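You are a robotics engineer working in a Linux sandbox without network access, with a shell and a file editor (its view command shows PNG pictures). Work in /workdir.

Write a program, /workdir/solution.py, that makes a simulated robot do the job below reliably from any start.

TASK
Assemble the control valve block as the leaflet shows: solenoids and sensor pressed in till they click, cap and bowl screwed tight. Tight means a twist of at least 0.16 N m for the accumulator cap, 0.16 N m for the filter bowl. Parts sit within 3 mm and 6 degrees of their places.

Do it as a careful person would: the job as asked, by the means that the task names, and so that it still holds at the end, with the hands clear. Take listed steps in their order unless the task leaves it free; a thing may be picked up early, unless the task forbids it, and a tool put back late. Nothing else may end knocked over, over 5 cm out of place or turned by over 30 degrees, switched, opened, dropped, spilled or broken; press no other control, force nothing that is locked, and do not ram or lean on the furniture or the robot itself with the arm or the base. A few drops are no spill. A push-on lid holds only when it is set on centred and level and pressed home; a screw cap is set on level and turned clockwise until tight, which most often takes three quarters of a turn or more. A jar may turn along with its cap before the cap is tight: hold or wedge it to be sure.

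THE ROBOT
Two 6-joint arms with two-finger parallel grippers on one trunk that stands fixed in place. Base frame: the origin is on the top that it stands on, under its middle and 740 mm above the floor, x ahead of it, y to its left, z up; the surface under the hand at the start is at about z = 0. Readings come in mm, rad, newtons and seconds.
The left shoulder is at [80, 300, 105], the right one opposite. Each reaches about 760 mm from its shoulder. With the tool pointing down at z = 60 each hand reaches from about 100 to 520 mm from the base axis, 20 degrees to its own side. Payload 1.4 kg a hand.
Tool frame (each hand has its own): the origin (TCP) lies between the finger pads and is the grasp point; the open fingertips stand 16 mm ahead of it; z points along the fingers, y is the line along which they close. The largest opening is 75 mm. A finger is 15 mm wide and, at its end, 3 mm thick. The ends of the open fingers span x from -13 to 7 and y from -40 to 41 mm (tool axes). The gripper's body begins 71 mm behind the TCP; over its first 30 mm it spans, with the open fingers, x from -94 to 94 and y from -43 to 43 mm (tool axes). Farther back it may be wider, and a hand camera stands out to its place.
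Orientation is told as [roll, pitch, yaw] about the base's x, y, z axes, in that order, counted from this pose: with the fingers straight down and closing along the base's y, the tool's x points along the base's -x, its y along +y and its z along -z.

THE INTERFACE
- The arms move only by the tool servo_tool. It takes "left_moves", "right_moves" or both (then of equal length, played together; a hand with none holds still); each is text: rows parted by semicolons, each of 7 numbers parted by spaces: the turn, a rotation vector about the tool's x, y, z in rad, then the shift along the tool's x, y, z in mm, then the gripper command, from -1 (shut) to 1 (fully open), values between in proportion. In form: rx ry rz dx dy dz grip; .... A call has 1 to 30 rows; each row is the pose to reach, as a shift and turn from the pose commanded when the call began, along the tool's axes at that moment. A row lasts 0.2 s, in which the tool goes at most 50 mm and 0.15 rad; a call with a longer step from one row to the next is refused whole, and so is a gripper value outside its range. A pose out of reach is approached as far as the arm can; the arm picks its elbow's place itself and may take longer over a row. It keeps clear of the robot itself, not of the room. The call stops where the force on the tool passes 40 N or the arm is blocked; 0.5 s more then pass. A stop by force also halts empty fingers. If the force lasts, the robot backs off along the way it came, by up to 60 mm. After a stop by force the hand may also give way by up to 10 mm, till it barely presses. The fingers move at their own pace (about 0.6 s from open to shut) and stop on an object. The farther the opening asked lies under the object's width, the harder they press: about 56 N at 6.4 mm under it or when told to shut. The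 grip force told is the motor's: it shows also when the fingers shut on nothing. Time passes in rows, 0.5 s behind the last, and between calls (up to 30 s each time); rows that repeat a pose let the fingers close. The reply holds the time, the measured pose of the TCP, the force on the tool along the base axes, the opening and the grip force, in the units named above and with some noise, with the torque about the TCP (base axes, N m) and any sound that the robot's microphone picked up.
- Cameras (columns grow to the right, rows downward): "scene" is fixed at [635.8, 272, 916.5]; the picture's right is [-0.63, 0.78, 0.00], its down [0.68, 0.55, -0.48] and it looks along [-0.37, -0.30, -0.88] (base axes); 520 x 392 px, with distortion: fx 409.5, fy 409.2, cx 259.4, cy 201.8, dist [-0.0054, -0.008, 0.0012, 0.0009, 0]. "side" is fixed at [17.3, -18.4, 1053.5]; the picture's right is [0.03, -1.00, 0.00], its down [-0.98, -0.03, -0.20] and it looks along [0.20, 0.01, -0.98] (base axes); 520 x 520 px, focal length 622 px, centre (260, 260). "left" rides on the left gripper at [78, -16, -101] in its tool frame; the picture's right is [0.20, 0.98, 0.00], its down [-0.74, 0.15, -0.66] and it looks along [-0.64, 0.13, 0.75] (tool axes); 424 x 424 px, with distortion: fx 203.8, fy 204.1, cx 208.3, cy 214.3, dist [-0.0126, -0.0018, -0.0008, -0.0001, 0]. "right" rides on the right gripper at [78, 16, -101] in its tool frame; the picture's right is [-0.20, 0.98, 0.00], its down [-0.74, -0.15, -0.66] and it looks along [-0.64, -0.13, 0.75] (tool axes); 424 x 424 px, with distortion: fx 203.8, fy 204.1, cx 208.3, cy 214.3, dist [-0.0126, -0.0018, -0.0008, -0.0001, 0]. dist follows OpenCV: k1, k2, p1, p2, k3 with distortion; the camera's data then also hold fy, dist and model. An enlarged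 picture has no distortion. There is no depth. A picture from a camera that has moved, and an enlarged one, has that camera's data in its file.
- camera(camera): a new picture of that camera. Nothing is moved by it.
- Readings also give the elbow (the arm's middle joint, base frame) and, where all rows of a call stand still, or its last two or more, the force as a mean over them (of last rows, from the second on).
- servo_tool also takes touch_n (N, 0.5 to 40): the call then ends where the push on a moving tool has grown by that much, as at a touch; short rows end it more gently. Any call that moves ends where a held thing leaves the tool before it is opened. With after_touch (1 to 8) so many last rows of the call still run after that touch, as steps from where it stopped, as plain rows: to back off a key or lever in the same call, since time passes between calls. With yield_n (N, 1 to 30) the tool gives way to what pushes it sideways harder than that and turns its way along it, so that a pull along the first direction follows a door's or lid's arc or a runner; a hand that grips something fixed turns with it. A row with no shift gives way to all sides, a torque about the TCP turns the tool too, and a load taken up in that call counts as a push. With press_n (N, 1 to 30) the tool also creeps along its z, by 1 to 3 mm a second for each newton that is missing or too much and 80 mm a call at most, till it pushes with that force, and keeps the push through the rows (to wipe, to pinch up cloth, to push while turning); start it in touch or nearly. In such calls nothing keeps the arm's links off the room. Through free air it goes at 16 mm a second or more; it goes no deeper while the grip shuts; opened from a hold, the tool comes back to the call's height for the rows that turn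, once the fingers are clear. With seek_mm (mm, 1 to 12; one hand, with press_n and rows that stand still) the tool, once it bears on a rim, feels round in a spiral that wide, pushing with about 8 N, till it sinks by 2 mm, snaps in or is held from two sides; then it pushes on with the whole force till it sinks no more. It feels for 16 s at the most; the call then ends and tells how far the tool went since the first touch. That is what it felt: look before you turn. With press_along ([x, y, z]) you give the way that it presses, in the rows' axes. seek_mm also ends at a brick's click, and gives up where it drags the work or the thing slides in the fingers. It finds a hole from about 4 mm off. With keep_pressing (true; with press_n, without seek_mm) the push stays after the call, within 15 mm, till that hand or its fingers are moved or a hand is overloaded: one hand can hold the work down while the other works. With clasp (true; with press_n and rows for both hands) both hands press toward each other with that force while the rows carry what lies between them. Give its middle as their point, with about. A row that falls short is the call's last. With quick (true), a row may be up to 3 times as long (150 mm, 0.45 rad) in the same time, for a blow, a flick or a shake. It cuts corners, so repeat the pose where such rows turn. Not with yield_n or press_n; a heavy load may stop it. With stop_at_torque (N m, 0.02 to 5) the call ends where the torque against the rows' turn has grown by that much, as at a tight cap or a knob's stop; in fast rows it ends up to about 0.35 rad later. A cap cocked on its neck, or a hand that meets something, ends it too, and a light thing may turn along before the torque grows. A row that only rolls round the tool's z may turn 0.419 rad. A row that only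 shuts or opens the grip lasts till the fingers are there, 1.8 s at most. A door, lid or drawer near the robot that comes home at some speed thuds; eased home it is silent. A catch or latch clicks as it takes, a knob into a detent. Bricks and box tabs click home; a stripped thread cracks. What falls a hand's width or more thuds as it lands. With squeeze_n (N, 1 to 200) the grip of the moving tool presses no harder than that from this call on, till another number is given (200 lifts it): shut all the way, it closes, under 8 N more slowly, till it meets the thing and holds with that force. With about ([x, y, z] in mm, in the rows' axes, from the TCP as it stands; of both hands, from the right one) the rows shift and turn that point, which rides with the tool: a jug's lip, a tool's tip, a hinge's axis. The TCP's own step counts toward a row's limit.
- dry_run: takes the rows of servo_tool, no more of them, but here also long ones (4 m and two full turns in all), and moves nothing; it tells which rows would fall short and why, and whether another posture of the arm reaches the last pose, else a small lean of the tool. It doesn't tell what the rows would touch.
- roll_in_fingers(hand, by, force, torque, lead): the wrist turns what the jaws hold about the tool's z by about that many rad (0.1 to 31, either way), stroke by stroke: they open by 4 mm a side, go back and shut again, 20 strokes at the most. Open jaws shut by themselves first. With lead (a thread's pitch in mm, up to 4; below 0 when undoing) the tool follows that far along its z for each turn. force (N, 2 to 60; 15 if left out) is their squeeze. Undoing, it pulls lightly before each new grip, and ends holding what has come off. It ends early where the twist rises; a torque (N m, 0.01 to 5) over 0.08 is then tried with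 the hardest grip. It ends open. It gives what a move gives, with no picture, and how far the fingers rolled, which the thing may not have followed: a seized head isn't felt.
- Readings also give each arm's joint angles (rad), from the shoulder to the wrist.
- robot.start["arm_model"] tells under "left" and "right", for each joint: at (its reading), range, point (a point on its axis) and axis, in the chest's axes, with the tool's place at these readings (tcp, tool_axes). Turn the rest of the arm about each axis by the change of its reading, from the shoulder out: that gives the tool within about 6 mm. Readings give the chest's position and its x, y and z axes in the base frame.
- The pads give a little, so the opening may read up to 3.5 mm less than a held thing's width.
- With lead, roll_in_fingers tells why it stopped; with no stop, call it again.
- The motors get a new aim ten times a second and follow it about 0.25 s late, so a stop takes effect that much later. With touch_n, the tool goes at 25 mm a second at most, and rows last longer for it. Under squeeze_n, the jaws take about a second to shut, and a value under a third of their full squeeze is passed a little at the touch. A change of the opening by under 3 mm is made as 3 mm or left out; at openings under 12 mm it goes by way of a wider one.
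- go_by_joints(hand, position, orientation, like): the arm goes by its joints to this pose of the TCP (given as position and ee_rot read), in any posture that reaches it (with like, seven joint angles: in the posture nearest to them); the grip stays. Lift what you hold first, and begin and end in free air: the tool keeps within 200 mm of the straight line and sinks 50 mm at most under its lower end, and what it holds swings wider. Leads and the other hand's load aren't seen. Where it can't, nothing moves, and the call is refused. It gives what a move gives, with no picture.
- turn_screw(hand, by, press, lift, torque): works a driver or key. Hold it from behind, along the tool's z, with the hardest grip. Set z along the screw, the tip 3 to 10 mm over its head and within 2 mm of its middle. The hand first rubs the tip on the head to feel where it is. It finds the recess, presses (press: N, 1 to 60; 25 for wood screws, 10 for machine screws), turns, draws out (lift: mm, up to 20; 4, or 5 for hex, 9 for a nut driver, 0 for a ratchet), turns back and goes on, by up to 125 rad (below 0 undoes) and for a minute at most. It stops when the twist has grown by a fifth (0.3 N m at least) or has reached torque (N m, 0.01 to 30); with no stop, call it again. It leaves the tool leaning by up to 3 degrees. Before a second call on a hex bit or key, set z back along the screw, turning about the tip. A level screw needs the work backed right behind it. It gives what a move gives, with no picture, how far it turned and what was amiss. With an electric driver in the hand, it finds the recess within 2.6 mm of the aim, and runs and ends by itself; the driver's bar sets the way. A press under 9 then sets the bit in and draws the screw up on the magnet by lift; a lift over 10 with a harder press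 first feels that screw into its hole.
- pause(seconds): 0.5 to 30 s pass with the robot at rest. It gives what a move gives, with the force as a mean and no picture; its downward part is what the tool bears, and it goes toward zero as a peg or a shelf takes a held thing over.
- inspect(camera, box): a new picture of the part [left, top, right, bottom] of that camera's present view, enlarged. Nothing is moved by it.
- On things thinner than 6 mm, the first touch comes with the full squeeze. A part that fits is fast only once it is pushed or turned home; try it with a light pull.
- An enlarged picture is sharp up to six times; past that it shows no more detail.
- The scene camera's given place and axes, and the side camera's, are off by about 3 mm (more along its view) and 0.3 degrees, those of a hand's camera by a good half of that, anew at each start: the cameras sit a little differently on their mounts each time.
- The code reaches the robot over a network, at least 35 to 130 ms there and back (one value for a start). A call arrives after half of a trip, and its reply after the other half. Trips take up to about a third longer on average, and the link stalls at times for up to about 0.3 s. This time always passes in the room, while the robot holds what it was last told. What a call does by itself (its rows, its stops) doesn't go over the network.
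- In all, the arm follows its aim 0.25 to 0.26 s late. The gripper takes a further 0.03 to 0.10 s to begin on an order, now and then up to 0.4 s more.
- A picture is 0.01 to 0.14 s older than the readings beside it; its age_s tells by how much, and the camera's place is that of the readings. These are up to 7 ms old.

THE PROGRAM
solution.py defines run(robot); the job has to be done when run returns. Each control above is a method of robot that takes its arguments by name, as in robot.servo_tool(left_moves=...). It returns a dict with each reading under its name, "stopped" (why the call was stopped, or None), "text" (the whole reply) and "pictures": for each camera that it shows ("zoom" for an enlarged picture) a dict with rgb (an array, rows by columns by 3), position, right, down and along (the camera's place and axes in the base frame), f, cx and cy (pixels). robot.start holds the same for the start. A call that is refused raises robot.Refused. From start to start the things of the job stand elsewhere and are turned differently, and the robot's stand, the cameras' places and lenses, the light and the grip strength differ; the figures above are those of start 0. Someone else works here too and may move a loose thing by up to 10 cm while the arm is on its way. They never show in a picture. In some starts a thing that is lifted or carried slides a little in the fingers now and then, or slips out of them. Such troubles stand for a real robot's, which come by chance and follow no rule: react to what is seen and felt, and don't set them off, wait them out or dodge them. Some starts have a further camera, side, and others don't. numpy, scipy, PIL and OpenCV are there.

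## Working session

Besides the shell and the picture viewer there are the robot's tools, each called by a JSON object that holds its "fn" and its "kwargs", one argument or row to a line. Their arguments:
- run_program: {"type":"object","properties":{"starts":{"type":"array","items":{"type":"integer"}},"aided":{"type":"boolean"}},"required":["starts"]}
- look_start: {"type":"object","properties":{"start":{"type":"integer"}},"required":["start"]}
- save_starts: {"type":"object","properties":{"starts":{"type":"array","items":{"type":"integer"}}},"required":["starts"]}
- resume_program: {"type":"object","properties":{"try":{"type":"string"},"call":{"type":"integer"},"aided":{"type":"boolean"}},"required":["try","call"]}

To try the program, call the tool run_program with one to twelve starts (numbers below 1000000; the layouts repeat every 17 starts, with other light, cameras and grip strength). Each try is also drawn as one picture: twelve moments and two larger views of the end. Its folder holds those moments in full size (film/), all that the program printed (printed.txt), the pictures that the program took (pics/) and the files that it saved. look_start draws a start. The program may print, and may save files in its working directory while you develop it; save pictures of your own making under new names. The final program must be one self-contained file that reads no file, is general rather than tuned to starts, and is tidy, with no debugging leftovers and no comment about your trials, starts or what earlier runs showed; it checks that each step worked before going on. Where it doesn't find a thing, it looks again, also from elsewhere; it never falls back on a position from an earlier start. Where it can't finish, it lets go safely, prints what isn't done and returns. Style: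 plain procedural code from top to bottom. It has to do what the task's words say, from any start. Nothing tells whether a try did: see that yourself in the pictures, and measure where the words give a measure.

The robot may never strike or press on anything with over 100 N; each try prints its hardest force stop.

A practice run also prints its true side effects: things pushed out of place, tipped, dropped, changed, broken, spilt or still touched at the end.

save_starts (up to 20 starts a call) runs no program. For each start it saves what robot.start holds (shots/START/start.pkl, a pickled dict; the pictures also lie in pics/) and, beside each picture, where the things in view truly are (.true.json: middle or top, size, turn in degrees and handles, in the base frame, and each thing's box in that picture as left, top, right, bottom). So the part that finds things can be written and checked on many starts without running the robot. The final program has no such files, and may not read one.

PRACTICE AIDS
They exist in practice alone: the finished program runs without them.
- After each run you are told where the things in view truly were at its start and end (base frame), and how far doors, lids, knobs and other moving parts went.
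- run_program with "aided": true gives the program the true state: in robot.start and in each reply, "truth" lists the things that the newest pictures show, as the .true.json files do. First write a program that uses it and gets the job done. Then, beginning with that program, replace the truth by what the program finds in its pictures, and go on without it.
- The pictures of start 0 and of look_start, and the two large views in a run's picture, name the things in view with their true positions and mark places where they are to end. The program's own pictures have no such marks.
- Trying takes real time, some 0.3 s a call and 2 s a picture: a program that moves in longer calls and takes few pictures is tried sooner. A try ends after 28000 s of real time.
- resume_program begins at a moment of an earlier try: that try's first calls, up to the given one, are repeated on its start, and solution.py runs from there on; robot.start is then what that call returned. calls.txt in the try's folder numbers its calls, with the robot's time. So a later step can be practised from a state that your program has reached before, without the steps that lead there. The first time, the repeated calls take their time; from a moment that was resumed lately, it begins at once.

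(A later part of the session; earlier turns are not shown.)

```bash
cd /workdir; cat src/a_base.py src/b_pics.py
```

```text
"""Assemble the control valve block as its leaflet shows.

Lengths are mm and angles rad. A pose is a 4 x 4 matrix in the base frame. The hand cameras
find everything; the block is also their target for calibrating the arms.
"""
from functools import lru_cache
from itertools import chain, islice
from types import SimpleNamespace

import cv2
import numpy as np
from scipy.spatial.transform import Rotation

HANDS = ('left', 'right')
SIDE = {'left': 1.0, 'right': -1.0}
UP = np.array([0.0, 0.0, 1.0])


# ---------------------------------------------------------------- the things

def spool_profile(r, colour):
    groove = 0.6 * r
    outline = [(0, 0), (r - 1, 0), (r, 1), (r, 10), (groove, 10), (groove, 14), (r, 14), (r, 21), (groove, 21),
               (groove, 25), (r, 25), (r, 32), (4, 32), (4, 55), (3, 56), (0, 56)]
    return [(a, z, colour) for a, z in outline]


# Every part is a turned shape: (radius, height, colour of the face that starts there), from foot to top.
PROFILES = {
    'piston': [(0, 0, 'steel'), (10.5, 0, 'steel'), (12, 1.5, 'steel'), (12, 5, 'dark'), (12, 8, 'steel'),
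               (12, 26, 'dark'), (12, 29, 'steel'), (12, 32.5, 'steel'), (10.5, 34, 'steel'), (0, 34, 'steel')],
    'cap': [(0, 0, 'slate'), (19.5, 0, 'slate'), (19.5, 26, 'slate'), (17.5, 28, 'slate'), (0, 28, 'slate')],
    'cartridge': [(0, 0, 'dark'), (13, 0, 'dark'), (14, 1, 'dark'), (14, 3, 'dark'), (13.4, 3, 'orange'),
                  (13.4, 42, 'dark'), (14, 42, 'dark'), (14, 44, 'dark'), (13, 45, 'dark'), (0, 45, 'dark')],
    'bowl': [(0, 0, 'dark'), (22.5, 0, 'dark'), (22.5, 50, 'dark'), (20.5, 52, 'dark'), (0, 52, 'dark')],
    'sensor': [(0, 0, 'brass'), (3.3, 0, 'brass'), (4, 0.7, 'brass'), (4, 12, 'brass'), (10.5, 12, 'brass'),
               (10.5, 20, 'brass'), (9, 20, 'white'), (9, 35.5, 'white'), (8.5, 36, 'white'), (6, 36, 'white'),
               (6, 44, 'white'), (0, 44, 'white')],
    'green': spool_profile(7, 'green'),
    'red': spool_profile(5, 'red'),
    'blue': spool_profile(8, 'blue'),
    'yellow': spool_profile(6, 'yellow'),
    'solenoid': [(0, 0, 'olive'), (9.3, 0, 'olive'), (10, 0.7, 'olive'), (10, 6, 'olive'), (14, 6, 'olive'),
                 (14, 35.5, 'dark'), (14, 42.3, 'dark'), (12.4, 44, 'dark'), (7, 44, 'dark'), (7, 53, 'dark'),
                 (0, 53, 'dark')],
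}
RADIUS = {kind: max(v[0] for v in profile) for kind, profile in PROFILES.items()}
HEIGHT = {kind: profile[-1][1] for kind, profile in PROFILES.items()}

# The block's own frame lies on its top face; x points from the row of bores to the row of necks.
BLOCK_TOP = 56.0
BLOCK_FACE = (-55.0, 60.7, -111.8, 111.8)
BLOCK_PLATE = (-72.0, 76.0, -136.0, 136.0)
PLATE_TOP, BOLT_TOP = 12.0, 18.0
BORES = {'green': (-31.0, 81.0), 'red': (-31.0, 27.0), 'blue': (-31.0, -27.0), 'yellow': (-31.0, -81.0)}
ACCUMULATOR, FILTER, SENSOR_PORT = (31.0, 75.0), (31.0, -8.0), (31.0, -82.0)
NECK_TOP = 10.0
RACK_DEPTH = 21.0                           # so much of a spool is hidden where it stands in the rack
LEAFLET = (420.0, 193.0, 265.0)             # its width, and the depth and height of its sloping face
RING_TINT = {'green': (-1.0, -0.4, -0.9), 'red': (0.0, -1.0, -1.0), 'blue': (-1.0, -0.7, 0.0),
             'yellow': (0.1, -0.1, -1.0)}

S = SimpleNamespace()       # all that is known about this start; filled by run()


class Trouble(Exception):
    """A step did not work."""


# ---------------------------------------------------------------- geometry

def unit(v):
    return v / (np.linalg.norm(v, axis=-1, keepdims=True) + 1e-12)


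def turn(vector):
    return cv2.Rodrigues(np.asarray(vector, float))[0]


def turn_vector(R):
    return Rotation.from_matrix(R).as_rotvec()


def about_x(a):
    return np.array([[1, 0, 0], [0, np.cos(a), -np.sin(a)], [0, np.sin(a), np.cos(a)]])


def about_y(a):
    return np.array([[np.cos(a), 0, np.sin(a)], [0, 1, 0], [-np.sin(a), 0, np.cos(a)]])


def about_z(a):
    return np.array([[np.cos(a), -np.sin(a), 0], [np.sin(a), np.cos(a), 0], [0, 0, 1]])


def pose(position=(0, 0, 0), R=np.eye(3)):
    T = np.eye(4)
    T[:3, :3], T[:3, 3] = R, position
    return T


def inverse(T):
    return pose(-T[:3, :3].T @ T[:3, 3], T[:3, :3].T)


def carry(T, points):
    return np.asarray(points, float) @ T[:3, :3].T + T[:3, 3]


def nudged(T, step):
    """T shifted by step[:3] and turned by step[3:] about its own origin, both in base axes."""
    return pose(T[:3, 3] + step[:3], turn(step[3:]) @ T[:3, :3])


def difference(T, origin):
    """The step that nudges origin to T."""
    return np.r_[T[:3, 3] - origin[:3, 3], turn_vector(T[:3, :3] @ origin[:3, :3].T)]


def raised(T, height):
    return pose(T[:3, 3] + height * UP, T[:3, :3])


def turned_about(T, point, vector):
    R = turn(vector)
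    return pose(point + R @ (T[:3, 3] - point), R @ T[:3, :3])


def swing(a, b):
    """The shortest turn from direction a to direction b, as a vector."""
    axis = np.cross(a, b)
    if np.linalg.norm(axis) < 1e-9:
        axis = np.cross(a, [0.6, 0.8, 0.0])
    return unit(axis) * np.arccos(np.clip(a @ b, -1, 1))


def tilt_of(T):
    return np.arccos(np.clip(T[2, 2], -1, 1))


def middle_of(kind, T):
    return carry(T, HEIGHT[kind] / 2 * UP)


def circle(centre, radius, count):
    """Points on a level circle and its anticlockwise tangents."""
    a = np.arange(count) * 2 * np.pi / count
    out = np.c_[np.cos(a), np.sin(a), 0 * a]
    return np.asarray(centre, float) + radius * out, np.cross(UP, out)


def segment(start, end, count):
    start, end = np.array(start, float), np.array(end, float)
    return start + np.outer((np.arange(count) + 0.5) / count, end - start), np.tile(unit(end - start), (count, 1))


# ---------------------------------------------------------------- the arms

DOWN = np.diag([-1.0, 1.0, -1.0])
MIRROR = np.diag([1.0, -1.0, 1.0, 1.0])
ARM_BASE = np.array([60.0, 300.0, 105.0])       # of the left arm; the right one is its mirror image
UPPER_ARM, FOREARM, WRIST, HAND = 264.0, np.array([-60.0, 0.0, 245.0]), 74.0, np.array([44.0, 0.0, 166.3])
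JOINT_LOW = np.array([-2.5, -1.45, 0.55, -1.47, 0.3, -1.97])
JOINT_HIGH = np.array([2.5, 1.95, 2.95, 1.47, 2.85, 1.97])
TIP = np.array([1.0, 0.0, 15.0])                # between the fingertips, in the tool frame


def arm_base(hand):
    return ARM_BASE * [1, SIDE[hand], 1]


def tool_pose(hand, q):
    R = about_z(-q[0])
    p = ARM_BASE + R @ [20.0, 0, 0]
    for angle, link in zip(q[1:4], (UPPER_ARM * UP, FOREARM, WRIST * UP)):
        R = R @ about_y(angle)
        p = p + R @ link
    R = R @ about_x(-q[4]) @ about_y(q[5]) @ about_x(np.pi / 2)
    T = pose(p + R @ HAND, R)
    return T if hand == 'left' else MIRROR @ T @ MIRROR


def joint_angles(hand, T):
    """The six joint angles for a tool pose; out of reach, the elbow comes out straight."""
    T = T if hand == 'left' else MIRROR @ T @ MIRROR
    wrist = T[:3, 3] - T[:3, :3] @ HAND - ARM_BASE
    q1 = -np.arctan2(wrist[1], wrist[0])
    R = about_z(q1) @ T[:3, :3]
    q5 = np.arccos(np.clip(-R[1, 2], -1, 1))
    pitch = np.arctan2(R[0, 2], R[2, 2]) % (2 * np.pi)
    out, up = np.hypot(*wrist[:2]) - 20 - WRIST * np.sin(pitch), wrist[2] - WRIST * np.cos(pitch)
    fore = np.linalg.norm(FOREARM)
    bend = np.arccos(np.clip((out ** 2 + up ** 2 - UPPER_ARM ** 2 - fore ** 2) / (2 * UPPER_ARM * fore), -1, 1))
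    q2 = np.arctan2(out, up) - np.arctan2(fore * np.sin(bend), UPPER_ARM + fore * np.cos(bend))
    q3 = bend + np.arctan2(-FOREARM[0], FOREARM[2])
    roll = about_x(q5) @ about_y(-pitch) @ R @ about_x(-np.pi / 2)
    return np.array([q1, q2, q3, pitch - q2 - q3, q5, np.arctan2(roll[0, 2], roll[0, 0])])


# The estimate holds the block's x, y and yaw, then for each arm: six joint offsets, the shift and
# turn of its foot, and the shift and turn of its camera's mount.
ARM_TERMS = {'left': slice(3, 21), 'right': slice(21, 39)}
ARM_GUESS = np.r_[0, 0, -0.01, 0.013, 0.003, 0.002, 1.5, 0, -4, 0, -0.015, 0, np.zeros(6)]
ARM_SPREAD = np.r_[0.007, 0.004, 0.007, 0.045, 0.025, 0.04, 10, 3, 3, 0.004, 0.004, 0.004,
                   np.full(3, 1.5), np.full(3, 0.003)]
JOINT_SCATTER = np.array([0.0016, 0.0008, 0.0007, 0.001, 0.0008, 0.0008])


def joint_errors(hand, q, estimate):
    """How far the joints stand from their readings: their offsets, and their sag under the arm's weight."""
    wrist = 1.66 * np.sin(q[1] + q[2] + q[3]) - 0.14 * np.cos(q[5])
    elbow = wrist + 5.1 * np.sin(q[1] + q[2] - 0.24)
    shoulder = elbow + 8.2 * np.sin(q[1])
    sag = np.array([0, 0.85 * shoulder, 1.5 * elbow, 2.8 * wrist + 1.4 * np.tanh(10 * wrist), 0, 0]) / 1000
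    return estimate[ARM_TERMS[hand]][:6] + sag


def foot_error(hand, estimate):
    foot = pose(arm_base(hand))
    return nudged(foot, estimate[ARM_TERMS[hand]][6:12]) @ inverse(foot)


def true_pose(hand, read, estimate):
    q = joint_angles(hand, read)
    return foot_error(hand, estimate) @ tool_pose(hand, q + joint_errors(hand, q, estimate))


def motor_angles(hand, T):
    """What the joints must read for the tool to be truly at T."""
    q = joint_angles(hand, inverse(foot_error(hand, S.estimate)) @ T)
    return q - joint_errors(hand, q - joint_errors(hand, q, S.estimate), S.estimate)


def reach_margin(hand, T):
    q = motor_angles(hand, T)
    return min((q - JOINT_LOW).min(), (JOINT_HIGH - q).min())


def block_pose(estimate=None):
    x, y, yaw = (S.estimate if estimate is None else estimate)[:3]
    return pose((x, y, BLOCK_TOP), about_z(yaw))


def hand_pose(hand):
    return true_pose(hand, S.arms[hand].read, S.estimate)


def take_readings(reply):
    for hand, arm in S.arms.items():
        turned = Rotation.from_euler('xyz', reply[hand + '_ee_rot']).as_matrix()
        arm.read = pose(reply[hand + '_position'], turned @ DOWN)
        arm.width = reply[hand + '_grip_width']
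        arm.force = np.array(reply[hand + '_contact_force'])
        arm.torque = np.array(reply[hand + '_wrist_torque'])
    return reply


def stance(hand, tip, yaw, lean):
    """The tool pose with the fingertips at a point, yawed from the arm's own direction and leaning outward."""
    out = np.asarray(tip, float) - arm_base(hand)
    R = about_z(np.arctan2(out[1], out[0]) + yaw) @ about_y(-lean) @ DOWN
    return pose(tip - R @ TIP, R)


def within_reach(hand, T):
    """T, leant outward about the fingertips no more than the joints need."""
    tip = carry(T, TIP)
    axis = unit(np.cross(tip - arm_base(hand), UP))
    for lean in np.arange(0, 1.0, 0.02):
        leant = turned_about(T, tip, lean * axis)
        if reach_margin(hand, leant) >= 0:
            return leant
    return None


# ---------------------------------------------------------------- pictures

# A finger's corners in the tool frame; y counts outward from its pad.
FINGER = np.array([(7, 0, 17), (7, 3.5, 17), (-5, 0, 17), (-5, 3.5, 17), (7, 7.5, -6), (-25, 7.5, -6), (-25, 0, -6),
                   (8, 27, -52), (8, 2, -52), (-66, 2, -52), (-66, 27, -52), (8, 27, -68), (8, 2, -68)], float)
PALM = np.array([(x, y, z) for x in (-94, 8) for y in (-44, 44) for z in (-60, -140)], float)


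def project(view, points):
    """Pixel positions of points in the base frame."""
    local = (points - view.pose[:3, 3]) @ view.pose[:3, :3]
    depth = np.maximum(local[..., 2], 1.0)
    x, y = local[..., 0] / depth, local[..., 1] / depth
    k1, k2, p1, p2 = view.dist[:4]
    r2 = np.minimum(x * x + y * y, 4.0)
    scale = 1 + k1 * r2 + k2 * r2 * r2
    return np.stack([(x * scale + 2 * p1 * x * y + p2 * (r2 + 2 * x * x)) * view.focal[0] + view.centre[0],
                     (y * scale + 2 * p2 * x * y + p1 * (r2 + 2 * y * y)) * view.focal[1] + view.centre[1]], -1)


def pixels_at(image, uv):
    """The nearest pixels; beyond the picture, its border."""
    column = np.clip(np.rint(uv[..., 0]), 0, image.shape[1] - 1).astype(np.intp)
    row = np.clip(np.rint(uv[..., 1]), 0, image.shape[0] - 1).astype(np.intp)
    return image[row, column]


def cover(mask, view, points, margin):
    """Clear the mask where the hull of these points shows."""
    hull = cv2.convexHull(np.clip(np.rint(project(view, points)), -9000, 9000).astype(np.int32))
    cv2.fillConvexPoly(mask, hull, 0)
    cv2.polylines(mask, [hull], True, 0, max(1, int(2 * margin)))


def camera_pose(view, estimate):
    mount = estimate[ARM_TERMS[view.hand]][12:]
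    return true_pose(view.hand, view.read, estimate) @ nudged(view.mount, mount)


def make_view(hand, picture):
    """A hand camera's picture with its calibrated pose and the mask of what the gripper leaves free."""
    arm = S.arms[hand]
    axes = Rotation.from_matrix(np.c_[picture['right'], picture['down'], picture['along']]).as_matrix()
    view = SimpleNamespace(
        hand=hand, read=arm.read, mount=inverse(arm.read) @ pose(picture['position'], axes),
        focal=np.array([picture['f'], picture.get('fy', picture['f'])]),
        centre=np.array([picture['cx'], picture['cy']]) - 0.5, dist=picture.get('dist', np.zeros(5)),
        rgb=picture['rgb'].astype(np.float32), maps=None)
    view.free = np.zeros(view.rgb.shape[:2], np.uint8)
    view.free[3:-3, 3:-3] = 1
    view.pose = nudged(view.mount, S.estimate[ARM_TERMS[hand]][12:])
    margin = view.focal[0] / 100
    for side in (1, -1):
        finger = (FINGER + [0, arm.width / 2, 0]) * [1, side, 1]
        cover(view.free, view, finger[:7], margin)
        cover(view.free, view, finger[4:], margin)
    cover(view.free, view, np.r_[PALM, PALM * [1, 1.6, 1] - [0, 0, 8]], margin)
    view.pose = camera_pose(view, S.estimate)
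    return view


def snap(hand, point=None, span=None):
    """A picture from a hand's camera: the whole one, or one enlarged to span so many mm about a point."""
    arm = S.arms[hand]
    if point is None:
        arm.view = make_view(hand, S.robot.camera(camera=hand)['pictures'][hand])
        return arm.view
    whole = SimpleNamespace(**vars(arm.view))
    whole.read = arm.read
    whole.pose = camera_pose(whole, S.estimate)
    size = whole.free.shape[0]
    half = np.clip(span / 2 * whole.focal[0] / ((point - whole.pose[:3, 3]) @ whole.pose[:3, 2]), 36, size / 2 - 1)
    middle = np.clip(project(whole, point), half, size - half)
    box = [int(v) for v in (*(middle - half), *(middle + half))]
    return make_view(hand, S.robot.inspect(camera=hand, box=box)['pictures']['zoom'])


def find_edges(view, points, tangents, tints, reach):
    """For each outline point: its pixel, its normal, how far along that the picture's edge lies, and if it has one."""
    uv = project(view, points)
    along = unit(project(view, points + 0.1 * tangents) - uv)
    normal = np.c_[along[:, 1], -along[:, 0]]
    steps = np.arange(-np.ceil(reach) - 1.5, np.ceil(reach) + 1.6, 0.5)
    line = uv[:, None] + steps[:, None] * normal[:, None]
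    colours = sum(cv2.remap(view.rgb, (line + k * along[:, None]).astype(np.float32), None, cv2.INTER_CUBIC)
                  for k in (-1, 0, 1)) / 3
    rise = (colours[:, 3:] - colours[:, :-3]) / (colours.mean((1, 2))[:, None, None] + 40)
    steps = (steps[3:] + steps[:-3]) / 2
    strength = np.where(tints.any(1)[:, None], np.einsum('nsc,nc->ns', rise, unit(tints)), np.linalg.norm(rise, axis=2))
    peak = (strength[:, 1:-1] >= strength[:, :-2]) & (strength[:, 1:-1] > strength[:, 2:]) & (strength[:, 1:-1] > 0.06)
    merit = peak * np.sqrt(np.abs(strength[:, 1:-1])) * np.exp(-(steps[1:-1] / reach) ** 2)
    rows, best = np.arange(len(uv)), merit.argmax(1) + 1
    before, top, after = strength[rows, best - 1], strength[rows, best], strength[rows, best + 1]
    found = merit.max(1) > 0
    offset = steps[best] + 0.25 * (before - after) / np.minimum(before - 2 * top + after, -1e-6)
    return uv, normal, np.where(found, offset, 0.0), found


def fit_outline(views, outline, start, spread, reaches, prior=None):
    """Move a thing's pose until its outline lies on the pictures' edges.

    outline(eye) gives points, tangents and tints in the thing's own frame for a camera at eye. spread is the
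    covariance of the pose about prior. Gives the pose, its information and the share of the outline that matched.
    """
    T, prior, stiffness = start, start if prior is None else prior, np.linalg.inv(spread)
    result = SimpleNamespace(pose=T, information=np.zeros((6, 6)), share=0.0, matched=0)
    for reach in reaches:
        slopes, offsets, shown = [], [], 0
        for view, mask in views:
            points, tangents, tints = outline(carry(inverse(T), view.pose[:3, 3]))
            points, tangents = carry(T, points), tangents @ T[:3, :3].T
            seen = pixels_at(mask, project(view, points)) > 0
            if seen.any():
                points = points[seen]
                zoom = (view.focal[0] / 204) ** (1 if reach > 1.5 else 0.5)
                uv, normal, offset, found = find_edges(view, points, tangents[seen], tints[seen], reach * zoom)
                slope = np.stack([((project(view, points + 0.01 * e) - uv) * normal).sum(1) for e in np.eye(3)], 1)
                slopes.append(np.c_[slope, np.cross(points - T[:3, 3], slope)][found] * 100 / zoom)
                offsets.append(offset[found] / zoom)
                shown += seen.sum()
        if shown < 8:
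            return result
        slope, offset = np.vstack(slopes), np.concatenate(offsets)
        step, miss, pull = np.zeros(6), offset, stiffness @ difference(prior, T)
        for scale in (0.6 * reach, 0.35 * reach, 0.2 * reach, 0.2 * reach):
            weight = 1 / (1 + (miss / scale) ** 2) ** 2 / (0.5 * reach) ** 2
            information = slope.T @ (slope * weight[:, None])
            step = np.linalg.solve(information + stiffness, slope.T @ (weight * offset) + pull)
            miss = offset - slope @ step
        T = nudged(T, step)
        matched = int((np.abs(miss) < 0.45 * reach).sum())
        result = SimpleNamespace(pose=T, information=information, share=matched / shown, matched=matched)
    return result


def spread_of(shift, angle):
    return np.diag(np.r_[np.broadcast_to(shift, 3), np.broadcast_to(angle, 3)] ** 2)


def part_hull(kind, T):
    return carry(T, np.vstack([circle((0, 0, z), r, 12)[0] for r, z, _ in PROFILES[kind] if r]))


def clear_mask(view, skip=None, others=()):
    """What the gripper and the known parts leave free to be seen."""
    mask = view.free.copy()
    for part in [p for p in S.parts if p is not skip and p.pose is not None] + list(others):
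        if (part.pose[:3, 3] - view.pose[:3, 3]) @ view.pose[:3, 2] > 40:
            cover(mask, view, part_hull(part.kind, part.pose), view.focal[0] / 100)
    return mask


# ---------------------------------------------------------------- the block

@lru_cache(None)
def block_edges():
    dark, plain = np.full(3, -1.0), np.zeros(3)
    x0, x1, y0, y1 = BLOCK_FACE
    edges = []
    for colour, (x, y) in BORES.items():
        tint = np.array(RING_TINT[colour])
        edges += [(*circle((x, y, 0), 17.4, 48), tint), (*circle((x, y, 0), 14.5, 48), -tint)]
    edges += [(*circle((*SENSOR_PORT, 0), 5.1, 16), plain),
              (*circle((*ACCUMULATOR, NECK_TOP), 13.0, 24), plain), (*circle((*FILTER, NECK_TOP), 15.1, 24), plain)]
    edges += [(*segment((x, y0 + 8, 0), (x, y1 - 8, 0), 70), plain) for x in (x0, x1)]
    edges += [(*segment((x0 + 8, y, 0), (x1 - 8, y, 0), 36), plain) for y in (y0, y1)]
    return (np.vstack([e[0] for e in edges]), np.vstack([e[1] for e in edges]),
            np.vstack([np.tile(e[2], (len(e[0]), 1)) for e in edges]))


def search_rings(view, xs, ys, yaws):
    """The block pose among those given that best lays the four coloured rings on the picture, and its merit."""
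    r, g, b = np.moveaxis(np.log(view.rgb + 25), 2, 0)
    hues = {'green': g - (r + b) / 2, 'red': r - (g + b) / 2, 'blue': b - (r + g) / 2, 'yellow': (r + g) / 2 - b}
    grid = np.stack(np.meshgrid(xs, ys, [BLOCK_TOP], indexing='ij'), -1).reshape(-1, 1, 3)
    merits = np.zeros((len(yaws), len(grid)))
    for colour, centre in BORES.items():
        hue = cv2.GaussianBlur(hues[colour], (0, 0), 0.7)
        ridge = np.minimum(cv2.morphologyEx(hue, cv2.MORPH_TOPHAT, np.ones((11, 11))), 0.35) / 0.35 * view.free
        ridge = cv2.GaussianBlur(cv2.dilate(ridge, np.ones((3, 3))), (0, 0), 1.0) * view.free
        ring = circle((*centre, 0), 16, 14)[0]
        for merit, yaw in zip(merits, yaws):
            merit += pixels_at(ridge, project(view, grid + ring @ about_z(yaw).T)).mean(1) ** 2 / 4
    k, i = np.unravel_index(merits.argmax(), merits.shape)
    return pose(grid[i, 0], about_z(yaws[k])), merits[k, i]


def seen_block(view, estimate):
    """Where the block would show in a view, by another estimate than the one that the view's pose rests on."""
    return view.pose @ inverse(camera_pose(view, estimate)) @ block_pose(estimate)


def block_slopes(view, estimate):
    """How the seen block pose changes with each term of the estimate."""
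    here, slopes = seen_block(view, estimate), np.zeros((6, len(estimate)))
    for i in [0, 1, 2, *range(len(estimate))[ARM_TERMS[view.hand]]]:
        slopes[:, i] = difference(seen_block(view, estimate + 1e-5 * np.eye(len(estimate))[i]), here) / 1e-5
    return slopes


def sight_block(view, closer=(), others=()):
    """Fit the block in a view and its enlargements and learn from it. Gives its pose as that view has it, or None."""
    views = [view, *closer]
    for each in views:
        each.pose = camera_pose(view, S.estimate)
    expected, slopes = block_pose(), block_slopes(view, S.estimate)
    joints = slopes[:, ARM_TERMS[view.hand]][:, :6] * JOINT_SCATTER
    scatter = joints @ joints.T + spread_of(0.1, 0.0007)
    spread = slopes @ S.covariance @ slopes.T + scatter
    doubt, start = np.sqrt(np.trace(spread[:2, :2])), expected
    reaches = [3, 2, 1.5, 1.2, 1]
    if doubt > 3:
        near = np.arange(-1, 1.01, 1 / 14) * min(3.5 * doubt, 42)
        start, merit = search_rings(view, S.estimate[0] + near, S.estimate[1] + near,
                                    S.estimate[2] + np.arange(-0.18, 0.19, 0.03))
        if merit < 0.25:
            return None
        reaches = [6, 6, 4] + reaches
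    fit = fit_outline([(each, clear_mask(each, others=others)) for each in views], lambda eye: block_edges(), start,
                      2 * spread, reaches, expected)
    if fit.matched < (200 if doubt > 3 else 60) or fit.share < 0.5:
        return None
    noise = np.linalg.inv(fit.information + 1e-3 * np.linalg.inv(spread)) + scatter
    estimate = S.estimate
    for _ in range(3 if doubt > 3 else 1):
        slopes = block_slopes(view, estimate)
        gain = S.covariance @ slopes.T @ np.linalg.inv(slopes @ S.covariance @ slopes.T + noise)
        surprise = difference(fit.pose, seen_block(view, estimate)) + slopes @ (estimate - S.estimate)
        estimate = S.estimate + gain @ surprise
    S.estimate, S.covariance = estimate, S.covariance - gain @ slopes @ S.covariance
    seen = inverse(view.pose) @ fit.pose
    for each in views:
        each.pose = camera_pose(view, S.estimate)
    return view.pose @ seen
```

```bash
cd /workdir; cat src/b_pics2.py src/c_move.py
```

```text
# ---------------------------------------------------------------- the parts' looks

@lru_cache(None)
def part_shape(kind):
    """The radius at every quarter mm of height, and points and tangents on all the part's circular edges."""
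    profile = PROFILES[kind]
    radii = np.zeros(int(4 * HEIGHT[kind]) + 2)
    for (r0, z0, _), (r1, z1, _) in zip(profile, profile[1:]):
        radii[int(4 * z0) + 1:int(4 * z1) + 1] = np.linspace(r0, r1, int(4 * z1) - int(4 * z0))
    circles = [circle((0, 0, z), r, int(12 + 3 * r)) for r, z, _ in profile if r]
    return radii, np.vstack([c[0] for c in circles]), np.vstack([c[1] for c in circles])


def in_sight(kind, points, eye):
    """Which of these points, in the part's own frame, the part itself does not hide from the eye."""
    radii = part_shape(kind)[0]
    way = points[:, None] + np.r_[0.6, 1.2, np.arange(2, 46, 1.5)][:, None] * unit(eye - points)[:, None]
    level = np.clip(np.ceil(4 * way[..., 2]), 0, len(radii) - 1).astype(np.intp)
    return (np.hypot(way[..., 0], way[..., 1]) >= radii[level] - 0.05).all(1)


def part_outline(kind):
    def outline(eye):
        pieces = [part_shape(kind)[1:]]
        away, heading = np.hypot(*eye[:2]), np.arctan2(eye[1], eye[0])
        for (r, z0, _), (r1, z1, _) in zip(PROFILES[kind], PROFILES[kind][1:]):
            if r == r1 and 0 < r < away:
                for a in heading + np.arccos(r / away) * np.array([1, -1]):
                    x, y = r * np.cos(a), r * np.sin(a)
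                    pieces.append(segment((x, y, z0), (x, y, z1), int((z1 - z0) / 1.2) + 1))
        points, tangents = (np.vstack(v) for v in zip(*pieces))
        seen = in_sight(kind, points, eye)
        return points[seen], tangents[seen], np.zeros((seen.sum(), 3))
    return outline


@lru_cache(None)
def template(kind, elevation, upright):
    """Edge points with tangents, and face points with colours, of a part seen from +x, so many degrees up."""
    sight = about_y(-np.radians(elevation))[:, 0]
    middle = HEIGHT[kind] / 2 * UP
    points, tangents, _ = part_outline(kind)(middle + 250 * sight)
    seams = [z for (_, _, below), (_, z, above) in zip(PROFILES[kind], PROFILES[kind][1:]) if below != above]
    clear = in_sight(kind, points, middle - 900 * sight) | np.isin(points[:, 2], seams + [0, HEIGHT[kind]])
    lowest = RACK_DEPTH if kind in BORES and upright else 0
    clear &= points[:, 2] >= lowest
    edges = np.flatnonzero(clear)[np.linspace(0, clear.sum() - 1, 60).astype(int)]
    spots, colours, areas = [], [], []
    for (r0, z0, colour), (r1, z1, _) in zip(PROFILES[kind], PROFILES[kind][1:]):
        for share in (0.25, 0.5, 0.75):
            r, z = r0 + share * (r1 - r0), z0 + share * (z1 - z0)
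            ring = circle((0, 0, z), r, 19)[0]
            facing = (unit(ring * [1, 1, 0]) * (z1 - z0) + UP * (r0 - r1)) @ sight
            steep = facing > 0.3 * np.hypot(r1 - r0, z1 - z0)
            spots.append(ring)
            areas.append(r * facing * steep * (z >= lowest) * in_sight(kind, ring, middle + 250 * sight))
            colours += [colour + (' tipped' if not upright else '' if r0 == r1 else ' end')] * len(ring)
    total = np.cumsum(np.concatenate(areas))
    faces = np.searchsorted(total, (np.arange(36) + 0.5) / 36 * total[-1])
    return points[edges], tangents[edges], np.vstack(spots)[faces], np.array(colours)[faces]


def feature_maps(view):
    """Lightness and two hues against the table's colour, and the direction of edges as doubled angles."""
    if view.maps is None:
        table = np.median(pixels_at(view.rgb, table_pixels(view)), 0)
        r, g, b = np.moveaxis(np.log((cv2.GaussianBlur(view.rgb, (0, 0), 0.7) + 12) / (table + 12)), 2, 0)
        tones = np.dstack([(r + g + b) / 3, r - g, b - (r + g) / 2])
        slopes = [cv2.Sobel(tones, -1, 1 - k, k) / 8 for k in (0, 1)]
        field = ((slopes[0] + 1j * slopes[1]) ** 2).sum(2)
        field /= np.abs(field) + 0.04 ** 2
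        busy = cv2.dilate(cv2.blur(np.abs(field), (2, 2)) * view.free, np.ones((35, 35)))
        field = cv2.GaussianBlur(np.dstack([field.real, field.imag]), (0, 0), 0.8)
        bright = np.clip(0.6 * np.log(267 / (table + 12)).mean(), 0.05, 0.2)
        white = np.clip(tones[..., 0] / bright, 0, 1) * np.clip(4 * tones[..., 1] / bright, 0, 1) * (tones[..., 2] > -0.35)
        view.maps = SimpleNamespace(tones=tones, busy=busy, white=white, edges=field[..., 0] + 1j * field[..., 1])
    return view.maps


def table_pixels(view):
    spots = np.mgrid[60:540:8, -700:700:8, 0:1].reshape(3, -1).T.astype(float)
    uv = project(view, spots)
    good = (pixels_at(view.free, uv) > 0) & ~behind_block(spots, view.pose[:3, 3])
    good &= np.linalg.norm(spots - view.pose[:3, 3], axis=1) < 450
    return uv[good]


def behind_block(points, eye):
    """Which points the block or its plate hides from the eye."""
    back = inverse(block_pose())
    start, way = carry(back, eye), carry(back, points) - carry(back, eye) + 1e-9
    hidden = False
    for (x0, x1, y0, y1), top in ((BLOCK_FACE, 0), (BLOCK_PLATE, PLATE_TOP - BLOCK_TOP)):
        a, b = (np.array([x0, y0, -99]) - start) / way, (np.array([x1, y1, top]) - start) / way
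        enter, leave = np.minimum(a, b).max(-1), np.maximum(a, b).min(-1)
        hidden = hidden | (enter < leave) & (enter < 1) & (leave > 0)
    return hidden


def lay_template(view, kind, middles, axis):
    """Groups of these guessed places, with the template's points and tangents laid there."""
    sight, feet = unit(view.pose[:3, 3] - middles), middles - axis * HEIGHT[kind] / 2
    rise = sight @ axis
    out = unit(sight - rise[:, None] * axis)
    frames = np.stack([out, np.cross(axis, out), 0 * out + axis], 1).astype(np.float32)
    levels = np.clip(np.rint(np.degrees(np.arcsin(np.clip(rise, -1, 1))) / 6), -14, 14).astype(int) * 6
    for level in np.unique(levels):
        group = np.flatnonzero(levels == level)
        points, tangents, spots, colours = template(kind, level, bool(axis[2] > 0.7))
        at, frame = feet[group, None], frames[group]
        yield group, at + points @ frame, tangents @ frame, at + spots @ frame, colours


# Lightness, red against green and blue against yellow, as logarithms of the ratio to the table: means and spreads.
TONES = {
    'green': ((-1.1, -0.9, -0.1), (0.6, 0.35, 0.15)), 'red': ((-0.6, 1.15, -0.7), (0.6, 0.4, 0.3)),
    'blue': ((-0.9, -0.5, 0.95), (0.6, 0.25, 0.35)), 'yellow': ((-0.3, 0.3, -1.7), (0.5, 0.15, 0.55)),
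    'dark': ((-1.35, 0.04, 0.0), (0.4, 0.08, 0.12)), 'dark end': ((-0.85, 0.07, 0.02), (0.5, 0.06, 0.08)),
    'slate': ((-1.05, -0.03, 0.09), (0.25, 0.05, 0.05)), 'slate end': ((-0.25, 0.04, 0.08), (0.45, 0.05, 0.05)),
    'steel': ((-0.55, -0.01, 0.01), (0.25, 0.05, 0.05)), 'steel end': ((0.15, 0.07, -0.02), (0.35, 0.06, 0.06)),
    'white': ((0.05, 0.08, -0.07), (0.3, 0.05, 0.08)), 'white end': ((0.43, 0.08, -0.03), (0.25, 0.06, 0.07)),
    'brass': ((-0.6, 0.2, -0.55), (0.45, 0.08, 0.25)), 'orange': ((-1.0, 0.5, -1.05), (0.3, 0.1, 0.25)),
    'olive': ((-0.7, 0.16, -0.7), (0.25, 0.07, 0.18)),
}


def worth(view, points):
    """How much a view counts at these points: most from near by, and nothing where they are hidden."""
    eye = view.pose[:3, 3]
    shown = (pixels_at(view.free, project(view, points)) > 0) & ((points - eye) @ view.pose[:3, 2] > 50)
    return (shown & ~behind_block(points, eye)) * (200 / np.maximum(np.linalg.norm(points - eye, axis=-1), 200)) ** 3


def likeness(view, kind, middles, axis):
    """How much each guessed place looks like the part in this view, and how much the view counts there."""
    maps, weight, score = feature_maps(view), worth(view, middles), np.zeros(len(middles))
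    weight[weight < 0.06] = 0
    busy = np.flatnonzero((weight > 0) & (pixels_at(maps.busy, project(view, middles)) > 0.5))
    for group, points, tangents, spots, colours in lay_template(view, kind, middles[busy], axis):
        uv = project(view, points)
        along = unit(project(view, points + 0.2 * tangents) - uv) @ np.array([1, -1j])
        free = pixels_at(view.free, uv)
        edges = -((pixels_at(maps.edges, uv) * along ** 2).real * free).sum(1) / (free.sum(1) + 3)
        weight[busy[group]] *= free.mean(1) ** 3
        uv = project(view, spots)
        means, spreads = np.array([TONES.get(c, TONES[c.split()[0]]) for c in colours]).transpose(1, 0, 2)
        alike = np.exp(-(((pixels_at(maps.tones, uv) - means) / spreads) ** 2).sum(2) / 8)
        faces = (colours[:, None] == np.unique(colours)).astype(float)
        free = pixels_at(view.free, uv)
        counts = free @ faces
        shares = np.log(((alike * free) @ faces + 0.3) / (counts + 0.6))
        score[busy[group]] = np.maximum(edges, 0) * np.exp((shares * counts).sum(1) / (counts.sum(1) + 1e-9))
    return score, weight


def likeness_map(views, kind, middles, axis):
    """The likeness over a grid of places, as a mean over the views, each allowed to be a cell off."""
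    total, weights = np.zeros((2, *middles.shape[:2]))
    for view in views:
        score, weight = (v.reshape(total.shape) for v in likeness(view, kind, middles.reshape(-1, 3), axis))
        total += weight * (score + cv2.dilate(score, np.ones((3, 3)))) / 2
        weights += weight
    return total / (weights + 0.1)


def grid_of(xs, ys, z=0.0):
    return np.stack(np.meshgrid(xs, ys, [z], indexing='ij'), -1)[:, :, 0]


def spot_parts(views, wanted, xs, ys):
    """The best upright places on the table for the wanted kinds, as (kind, pose, likeness); each place serves once."""
    grid = grid_of(xs, ys)
    maps = {kind: likeness_map(views, kind, grid + HEIGHT[kind] / 2 * UP, UP) for kind in set(wanted)}
    wanted, found = list(wanted), []
    while wanted:
        kind = max(wanted, key=lambda k: maps[k].max())
        best = np.unravel_index(maps[kind].argmax(), grid.shape[:2])
        found.append((kind, pose(grid[best]), maps[kind][best]))
        wanted.remove(kind)
        for other, merit in maps.items():
            merit[np.linalg.norm(grid - grid[best], axis=2) < RADIUS[kind] + RADIUS[other] + 3] = 0
    return found


def spot_part(views, part, xs, ys):
    """The likeness and pose of the best place for one part, standing, lying or upside down, on table or block."""
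    kind, grid = part.kind, grid_of(xs, ys)
    x, y, _ = np.moveaxis(carry(inverse(block_pose()), grid), 2, 0)
    for (x0, x1, y0, y1), top in ((BLOCK_PLATE, PLATE_TOP), (BLOCK_FACE, BLOCK_TOP)):
        grid[(x0 < x) & (x < x1) & (y0 < y) & (y < y1), 2] = top
    taken = [(middle_of(p.kind, p.pose), RADIUS[p.kind] + 0.7 * RADIUS[kind]) for p in S.parts if p.pose is not None]
    free = np.ones(grid.shape[:2])
    for point, radius in taken + [(point, 10) for point in part.mistaken]:
        free[np.linalg.norm(grid[..., :2] - point[:2], axis=2) < radius] = 0
    ways = [(UP, HEIGHT[kind] / 2, 1.0), (-UP, HEIGHT[kind] / 2, 0.8)]
    ways += [(axis, RADIUS[kind], 0.9) for axis in circle((0, 0, 0), 1, 32)[0]]
    found = []
    for axis, height, odds in ways:
        merit = odds * free * likeness_map(views, kind, grid + height * UP, axis)
        middle = grid[np.unravel_index(merit.argmax(), merit.shape)] + height * UP
        found.append((merit.max(), pose(middle - axis * HEIGHT[kind] / 2, turn(swing(UP, axis)))))
    return max(found, key=lambda each: each[0])


def whiteness(views, points):
    """How white the views agree that these points are."""
    total, weights = np.zeros((2, *points.shape[:-1]))
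    for view in views:
        weight = worth(view, points)
        total += weight * pixels_at(feature_maps(view).white, project(view, points))
        weights += weight
    return total / (weights + 0.02)


def find_leaflet(views):
    """The pose of the middle of the leaflet's lower edge; x points away from the robot."""
    width, depth, height = LEAFLET
    across, up = np.linspace(-0.45, 0.45, 9) * width, np.linspace(0.05, 0.6, 6)
    inside = [(6 * depth / height, y, 6) for y in across]
    inside += [(t * depth, side * (width / 2 - 6), t * height) for t in up for side in (1, -1)]
    outside = [(-8, y, 0) for y in across]
    outside += [(t * depth, side * (width / 2 + 8), t * height) for t in up for side in (1, -1)]
    signs = np.r_[np.ones(len(inside)), -np.ones(len(outside))]
    centre = np.array([S.estimate[0] + 200, S.estimate[1], 0.0])
    for steps, counts in (((10, 20, 0.07), (10, 14, 6)), ((3, 5, 0.02), (4, 5, 4))):
        x, y, yaw = np.meshgrid(*[c + s * np.arange(-n, n + 1) for c, s, n in zip(centre, steps, counts)])
        places = np.c_[x.ravel(), y.ravel(), yaw.ravel()]
        points = np.array(inside + outside) @ Rotation.from_euler('z', -places[:, 2]).as_matrix()
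        white = whiteness(views, (points + places[:, None] * [1, 1, 0]).astype(np.float32))
        centre = places[(white @ signs).argmax()]
    return pose((*centre[:2], 0), about_z(centre[2]))


def find_holders(views):
    """Points on the low white holders that are bolted to the table."""
    grid = np.mgrid[40:600:6, -480:480:6, 14:15].transpose(1, 2, 3, 0)[:, :, 0] + [0, S.estimate[1], 0]
    white = (whiteness(views, grid) > 0.7).astype(np.uint8)
    points = grid[cv2.morphologyEx(white, cv2.MORPH_OPEN, np.ones((2, 2))) > 0]
    apart = [np.linalg.norm(points[:, :2] - part.pose[:2, 3], axis=1) > RADIUS[part.kind] + 6
             for part in S.parts if part.kind not in BORES and part.pose is not None]
    return points[np.all([carry(inverse(S.leaflet), points)[:, 0] < -15] + apart, 0)]


# ---------------------------------------------------------------- moving

TREMOR = 0.008 * np.array([0.5, 0.5, -1, 1, 1, 1])


def grip_value(width):
    return float(np.clip(width / 37.5 - 1, -1, 1))


def send(hand, aims, **options):
    """Command tool poses, as the motors read them, one row each."""
    arm = S.arms[hand]
    rows = []
    for aim in aims:
        step = inverse(arm.aim) @ aim
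        rows.append(' '.join('%.5f' % v for v in (*turn_vector(step[:3, :3]), *step[:3, 3], grip_value(arm.grip))))
    reply = take_readings(S.robot.servo_tool(**{hand + '_moves': '; '.join(rows)}, **options))
    astray = np.linalg.norm(arm.read[:3, 3] - aims[-1][:3, 3]) > 12
    arm.aim = arm.read if reply['stopped'] or astray or 'press_n' in options else aims[-1]
    if reply['stopped'] or astray or 'heard' in reply['text']: note('   !!', reply['stopped'], astray, heard(reply), arm.width, arm.force)
    if arm.held is not None and arm.width < 3:
        part, arm.held = arm.held, None
        part.last = carry(hand_pose(hand), TIP)
        raise Trouble('the %s slipped out of the fingers' % part.kind)
    return reply


def heard(reply):
    return ' '.join(line for line in reply['text'].splitlines() if line.startswith('heard'))


def paced(start, poses, speed):
    """Rows through these poses at so many mm a row, starting and ending gently."""
    poses = [start] + list(poses)
    steps = [difference(b, a) for a, b in zip(poses, poses[1:])]
    lengths = [max(np.linalg.norm(s[:3]) / speed, np.linalg.norm(s[3:]) / min(0.14, speed / 100), 1e-6) for s in steps]
    ends = np.cumsum(lengths)
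    count = int(np.ceil(ends[-1])) + (ends[-1] > 1.5)
    pace = np.ones(count)
    pace[[0, -1]] = 0.5
    rows = []
    for place in np.cumsum(pace) / pace.sum() * ends[-1]:
        i = min(np.searchsorted(ends, place), len(steps) - 1)
        rows.append(nudged(poses[i], steps[i] * (1 - (ends[i] - place) / lengths[i])))
    return rows


def follow(hand, poses, speed=40.0, **options):
    """Take the tool through these true poses."""
    rows = paced(S.arms[hand].aim, [tool_pose(hand, motor_angles(hand, T)) for T in poses], speed)
    for first in range(0, len(rows), 30):
        reply = send(hand, rows[first:first + 30], **options)
        if reply['stopped']:
            break
    return reply


def arc(hand, start, end):
    """Poses from start to end, swinging about the arm's base and leaning as the joints need."""
    base = arm_base(hand)
    ends = []
    for T in (start, end):
        out = carry(T, TIP) - base
        heading = np.arctan2(out[1], out[0])
        ends.append((np.array([np.hypot(*out[:2]), heading, out[2]]), about_z(-heading) @ T[:3, :3]))
    (a, Ra), (b, Rb) = ends
    yaws = [np.arctan2(-R[0, 1], R[1, 1]) for R in (Ra, Rb)]
    rest = turn_vector(about_z(-yaws[1]) @ Rb @ (about_z(-yaws[0]) @ Ra).T)
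    count = int(max(np.linalg.norm(difference(end, start)[:3]) / 12, abs(yaws[1] - yaws[0]) / 0.1,
                    np.linalg.norm(rest) / 0.1)) + 1
    poses = []
    for share in np.arange(1, count) / count:
        radius, heading, height = a + share * (b - a)
        R = about_z(heading + yaws[0] + share * (yaws[1] - yaws[0])) @ turn(share * rest) @ about_z(-yaws[0]) @ Ra
        tip = base + [radius * np.cos(heading), radius * np.sin(heading), height]
        poses.append(within_reach(hand, pose(tip - R @ TIP, R)))
    return poses + [end]


def move(hand, goal, speed=10.0):
    """Go straight to a pose near by."""
    if follow(hand, [goal], speed)['stopped']:
        raise Trouble('the %s hand was stopped' % hand)


def rise(hand, height, speed=15.0):
    """Go straight up, leaning only where the joints need it."""
    here = hand_pose(hand)
    poses = [within_reach(hand, raised(here, h)) for h in np.linspace(0, height, int(height / 10) + 2)[1:]]
    follow(hand, [T for T in poses if T is not None] or [here], speed)


def settle(hand, goal, within=0.5):
    """Stand exactly at a pose. A dying tremor frees the joints from their friction; what is left over is corrected."""
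    arm, q = S.arms[hand], motor_angles(hand, goal)
    tremor = [tool_pose(hand, q + size * TREMOR) for size in (1, 1, -0.8, -0.8, 0.6, 0.6, -0.4, -0.4, 0.2, 0.2, 0, 0)]
    for gain in (0.9, 0.6, 0.5, 0.5):
        if send(hand, paced(arm.aim, tremor[-1:], 10)[-18:] + tremor)['stopped']:
            raise Trouble('the %s hand was stopped' % hand)
        miss = difference(goal, hand_pose(hand))
        arm.aim = nudged(arm.aim, -gain * miss)
        note('   settle', miss * [1, 1, 1, 57, 57, 57])
        if np.hypot(*miss[:2]) < within and abs(miss[2]) < 3 * within:
            break


def set_grip(hand, width):
    S.arms[hand].grip = width
    return send(hand, [S.arms[hand].aim] * 2)


def begin(robot):
    vars(S).clear()
    S.robot, S.parts, S.holders, S.leaflet, S.working = robot, [], np.zeros((0, 3)), None, None
    S.arms = {hand: SimpleNamespace(grip=75.0, held=None, hold=None) for hand in HANDS}
    S.estimate = np.r_[300.0, 0.0, 0.0, ARM_GUESS, ARM_GUESS]
    S.covariance = np.diag(np.r_[15.0, 15.0, 0.06, ARM_SPREAD, ARM_SPREAD] ** 2)
    take_readings(robot.start)
    for hand, arm in S.arms.items():
        arm.aim = arm.read
        arm.view = make_view(hand, robot.start['pictures'][hand])
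```

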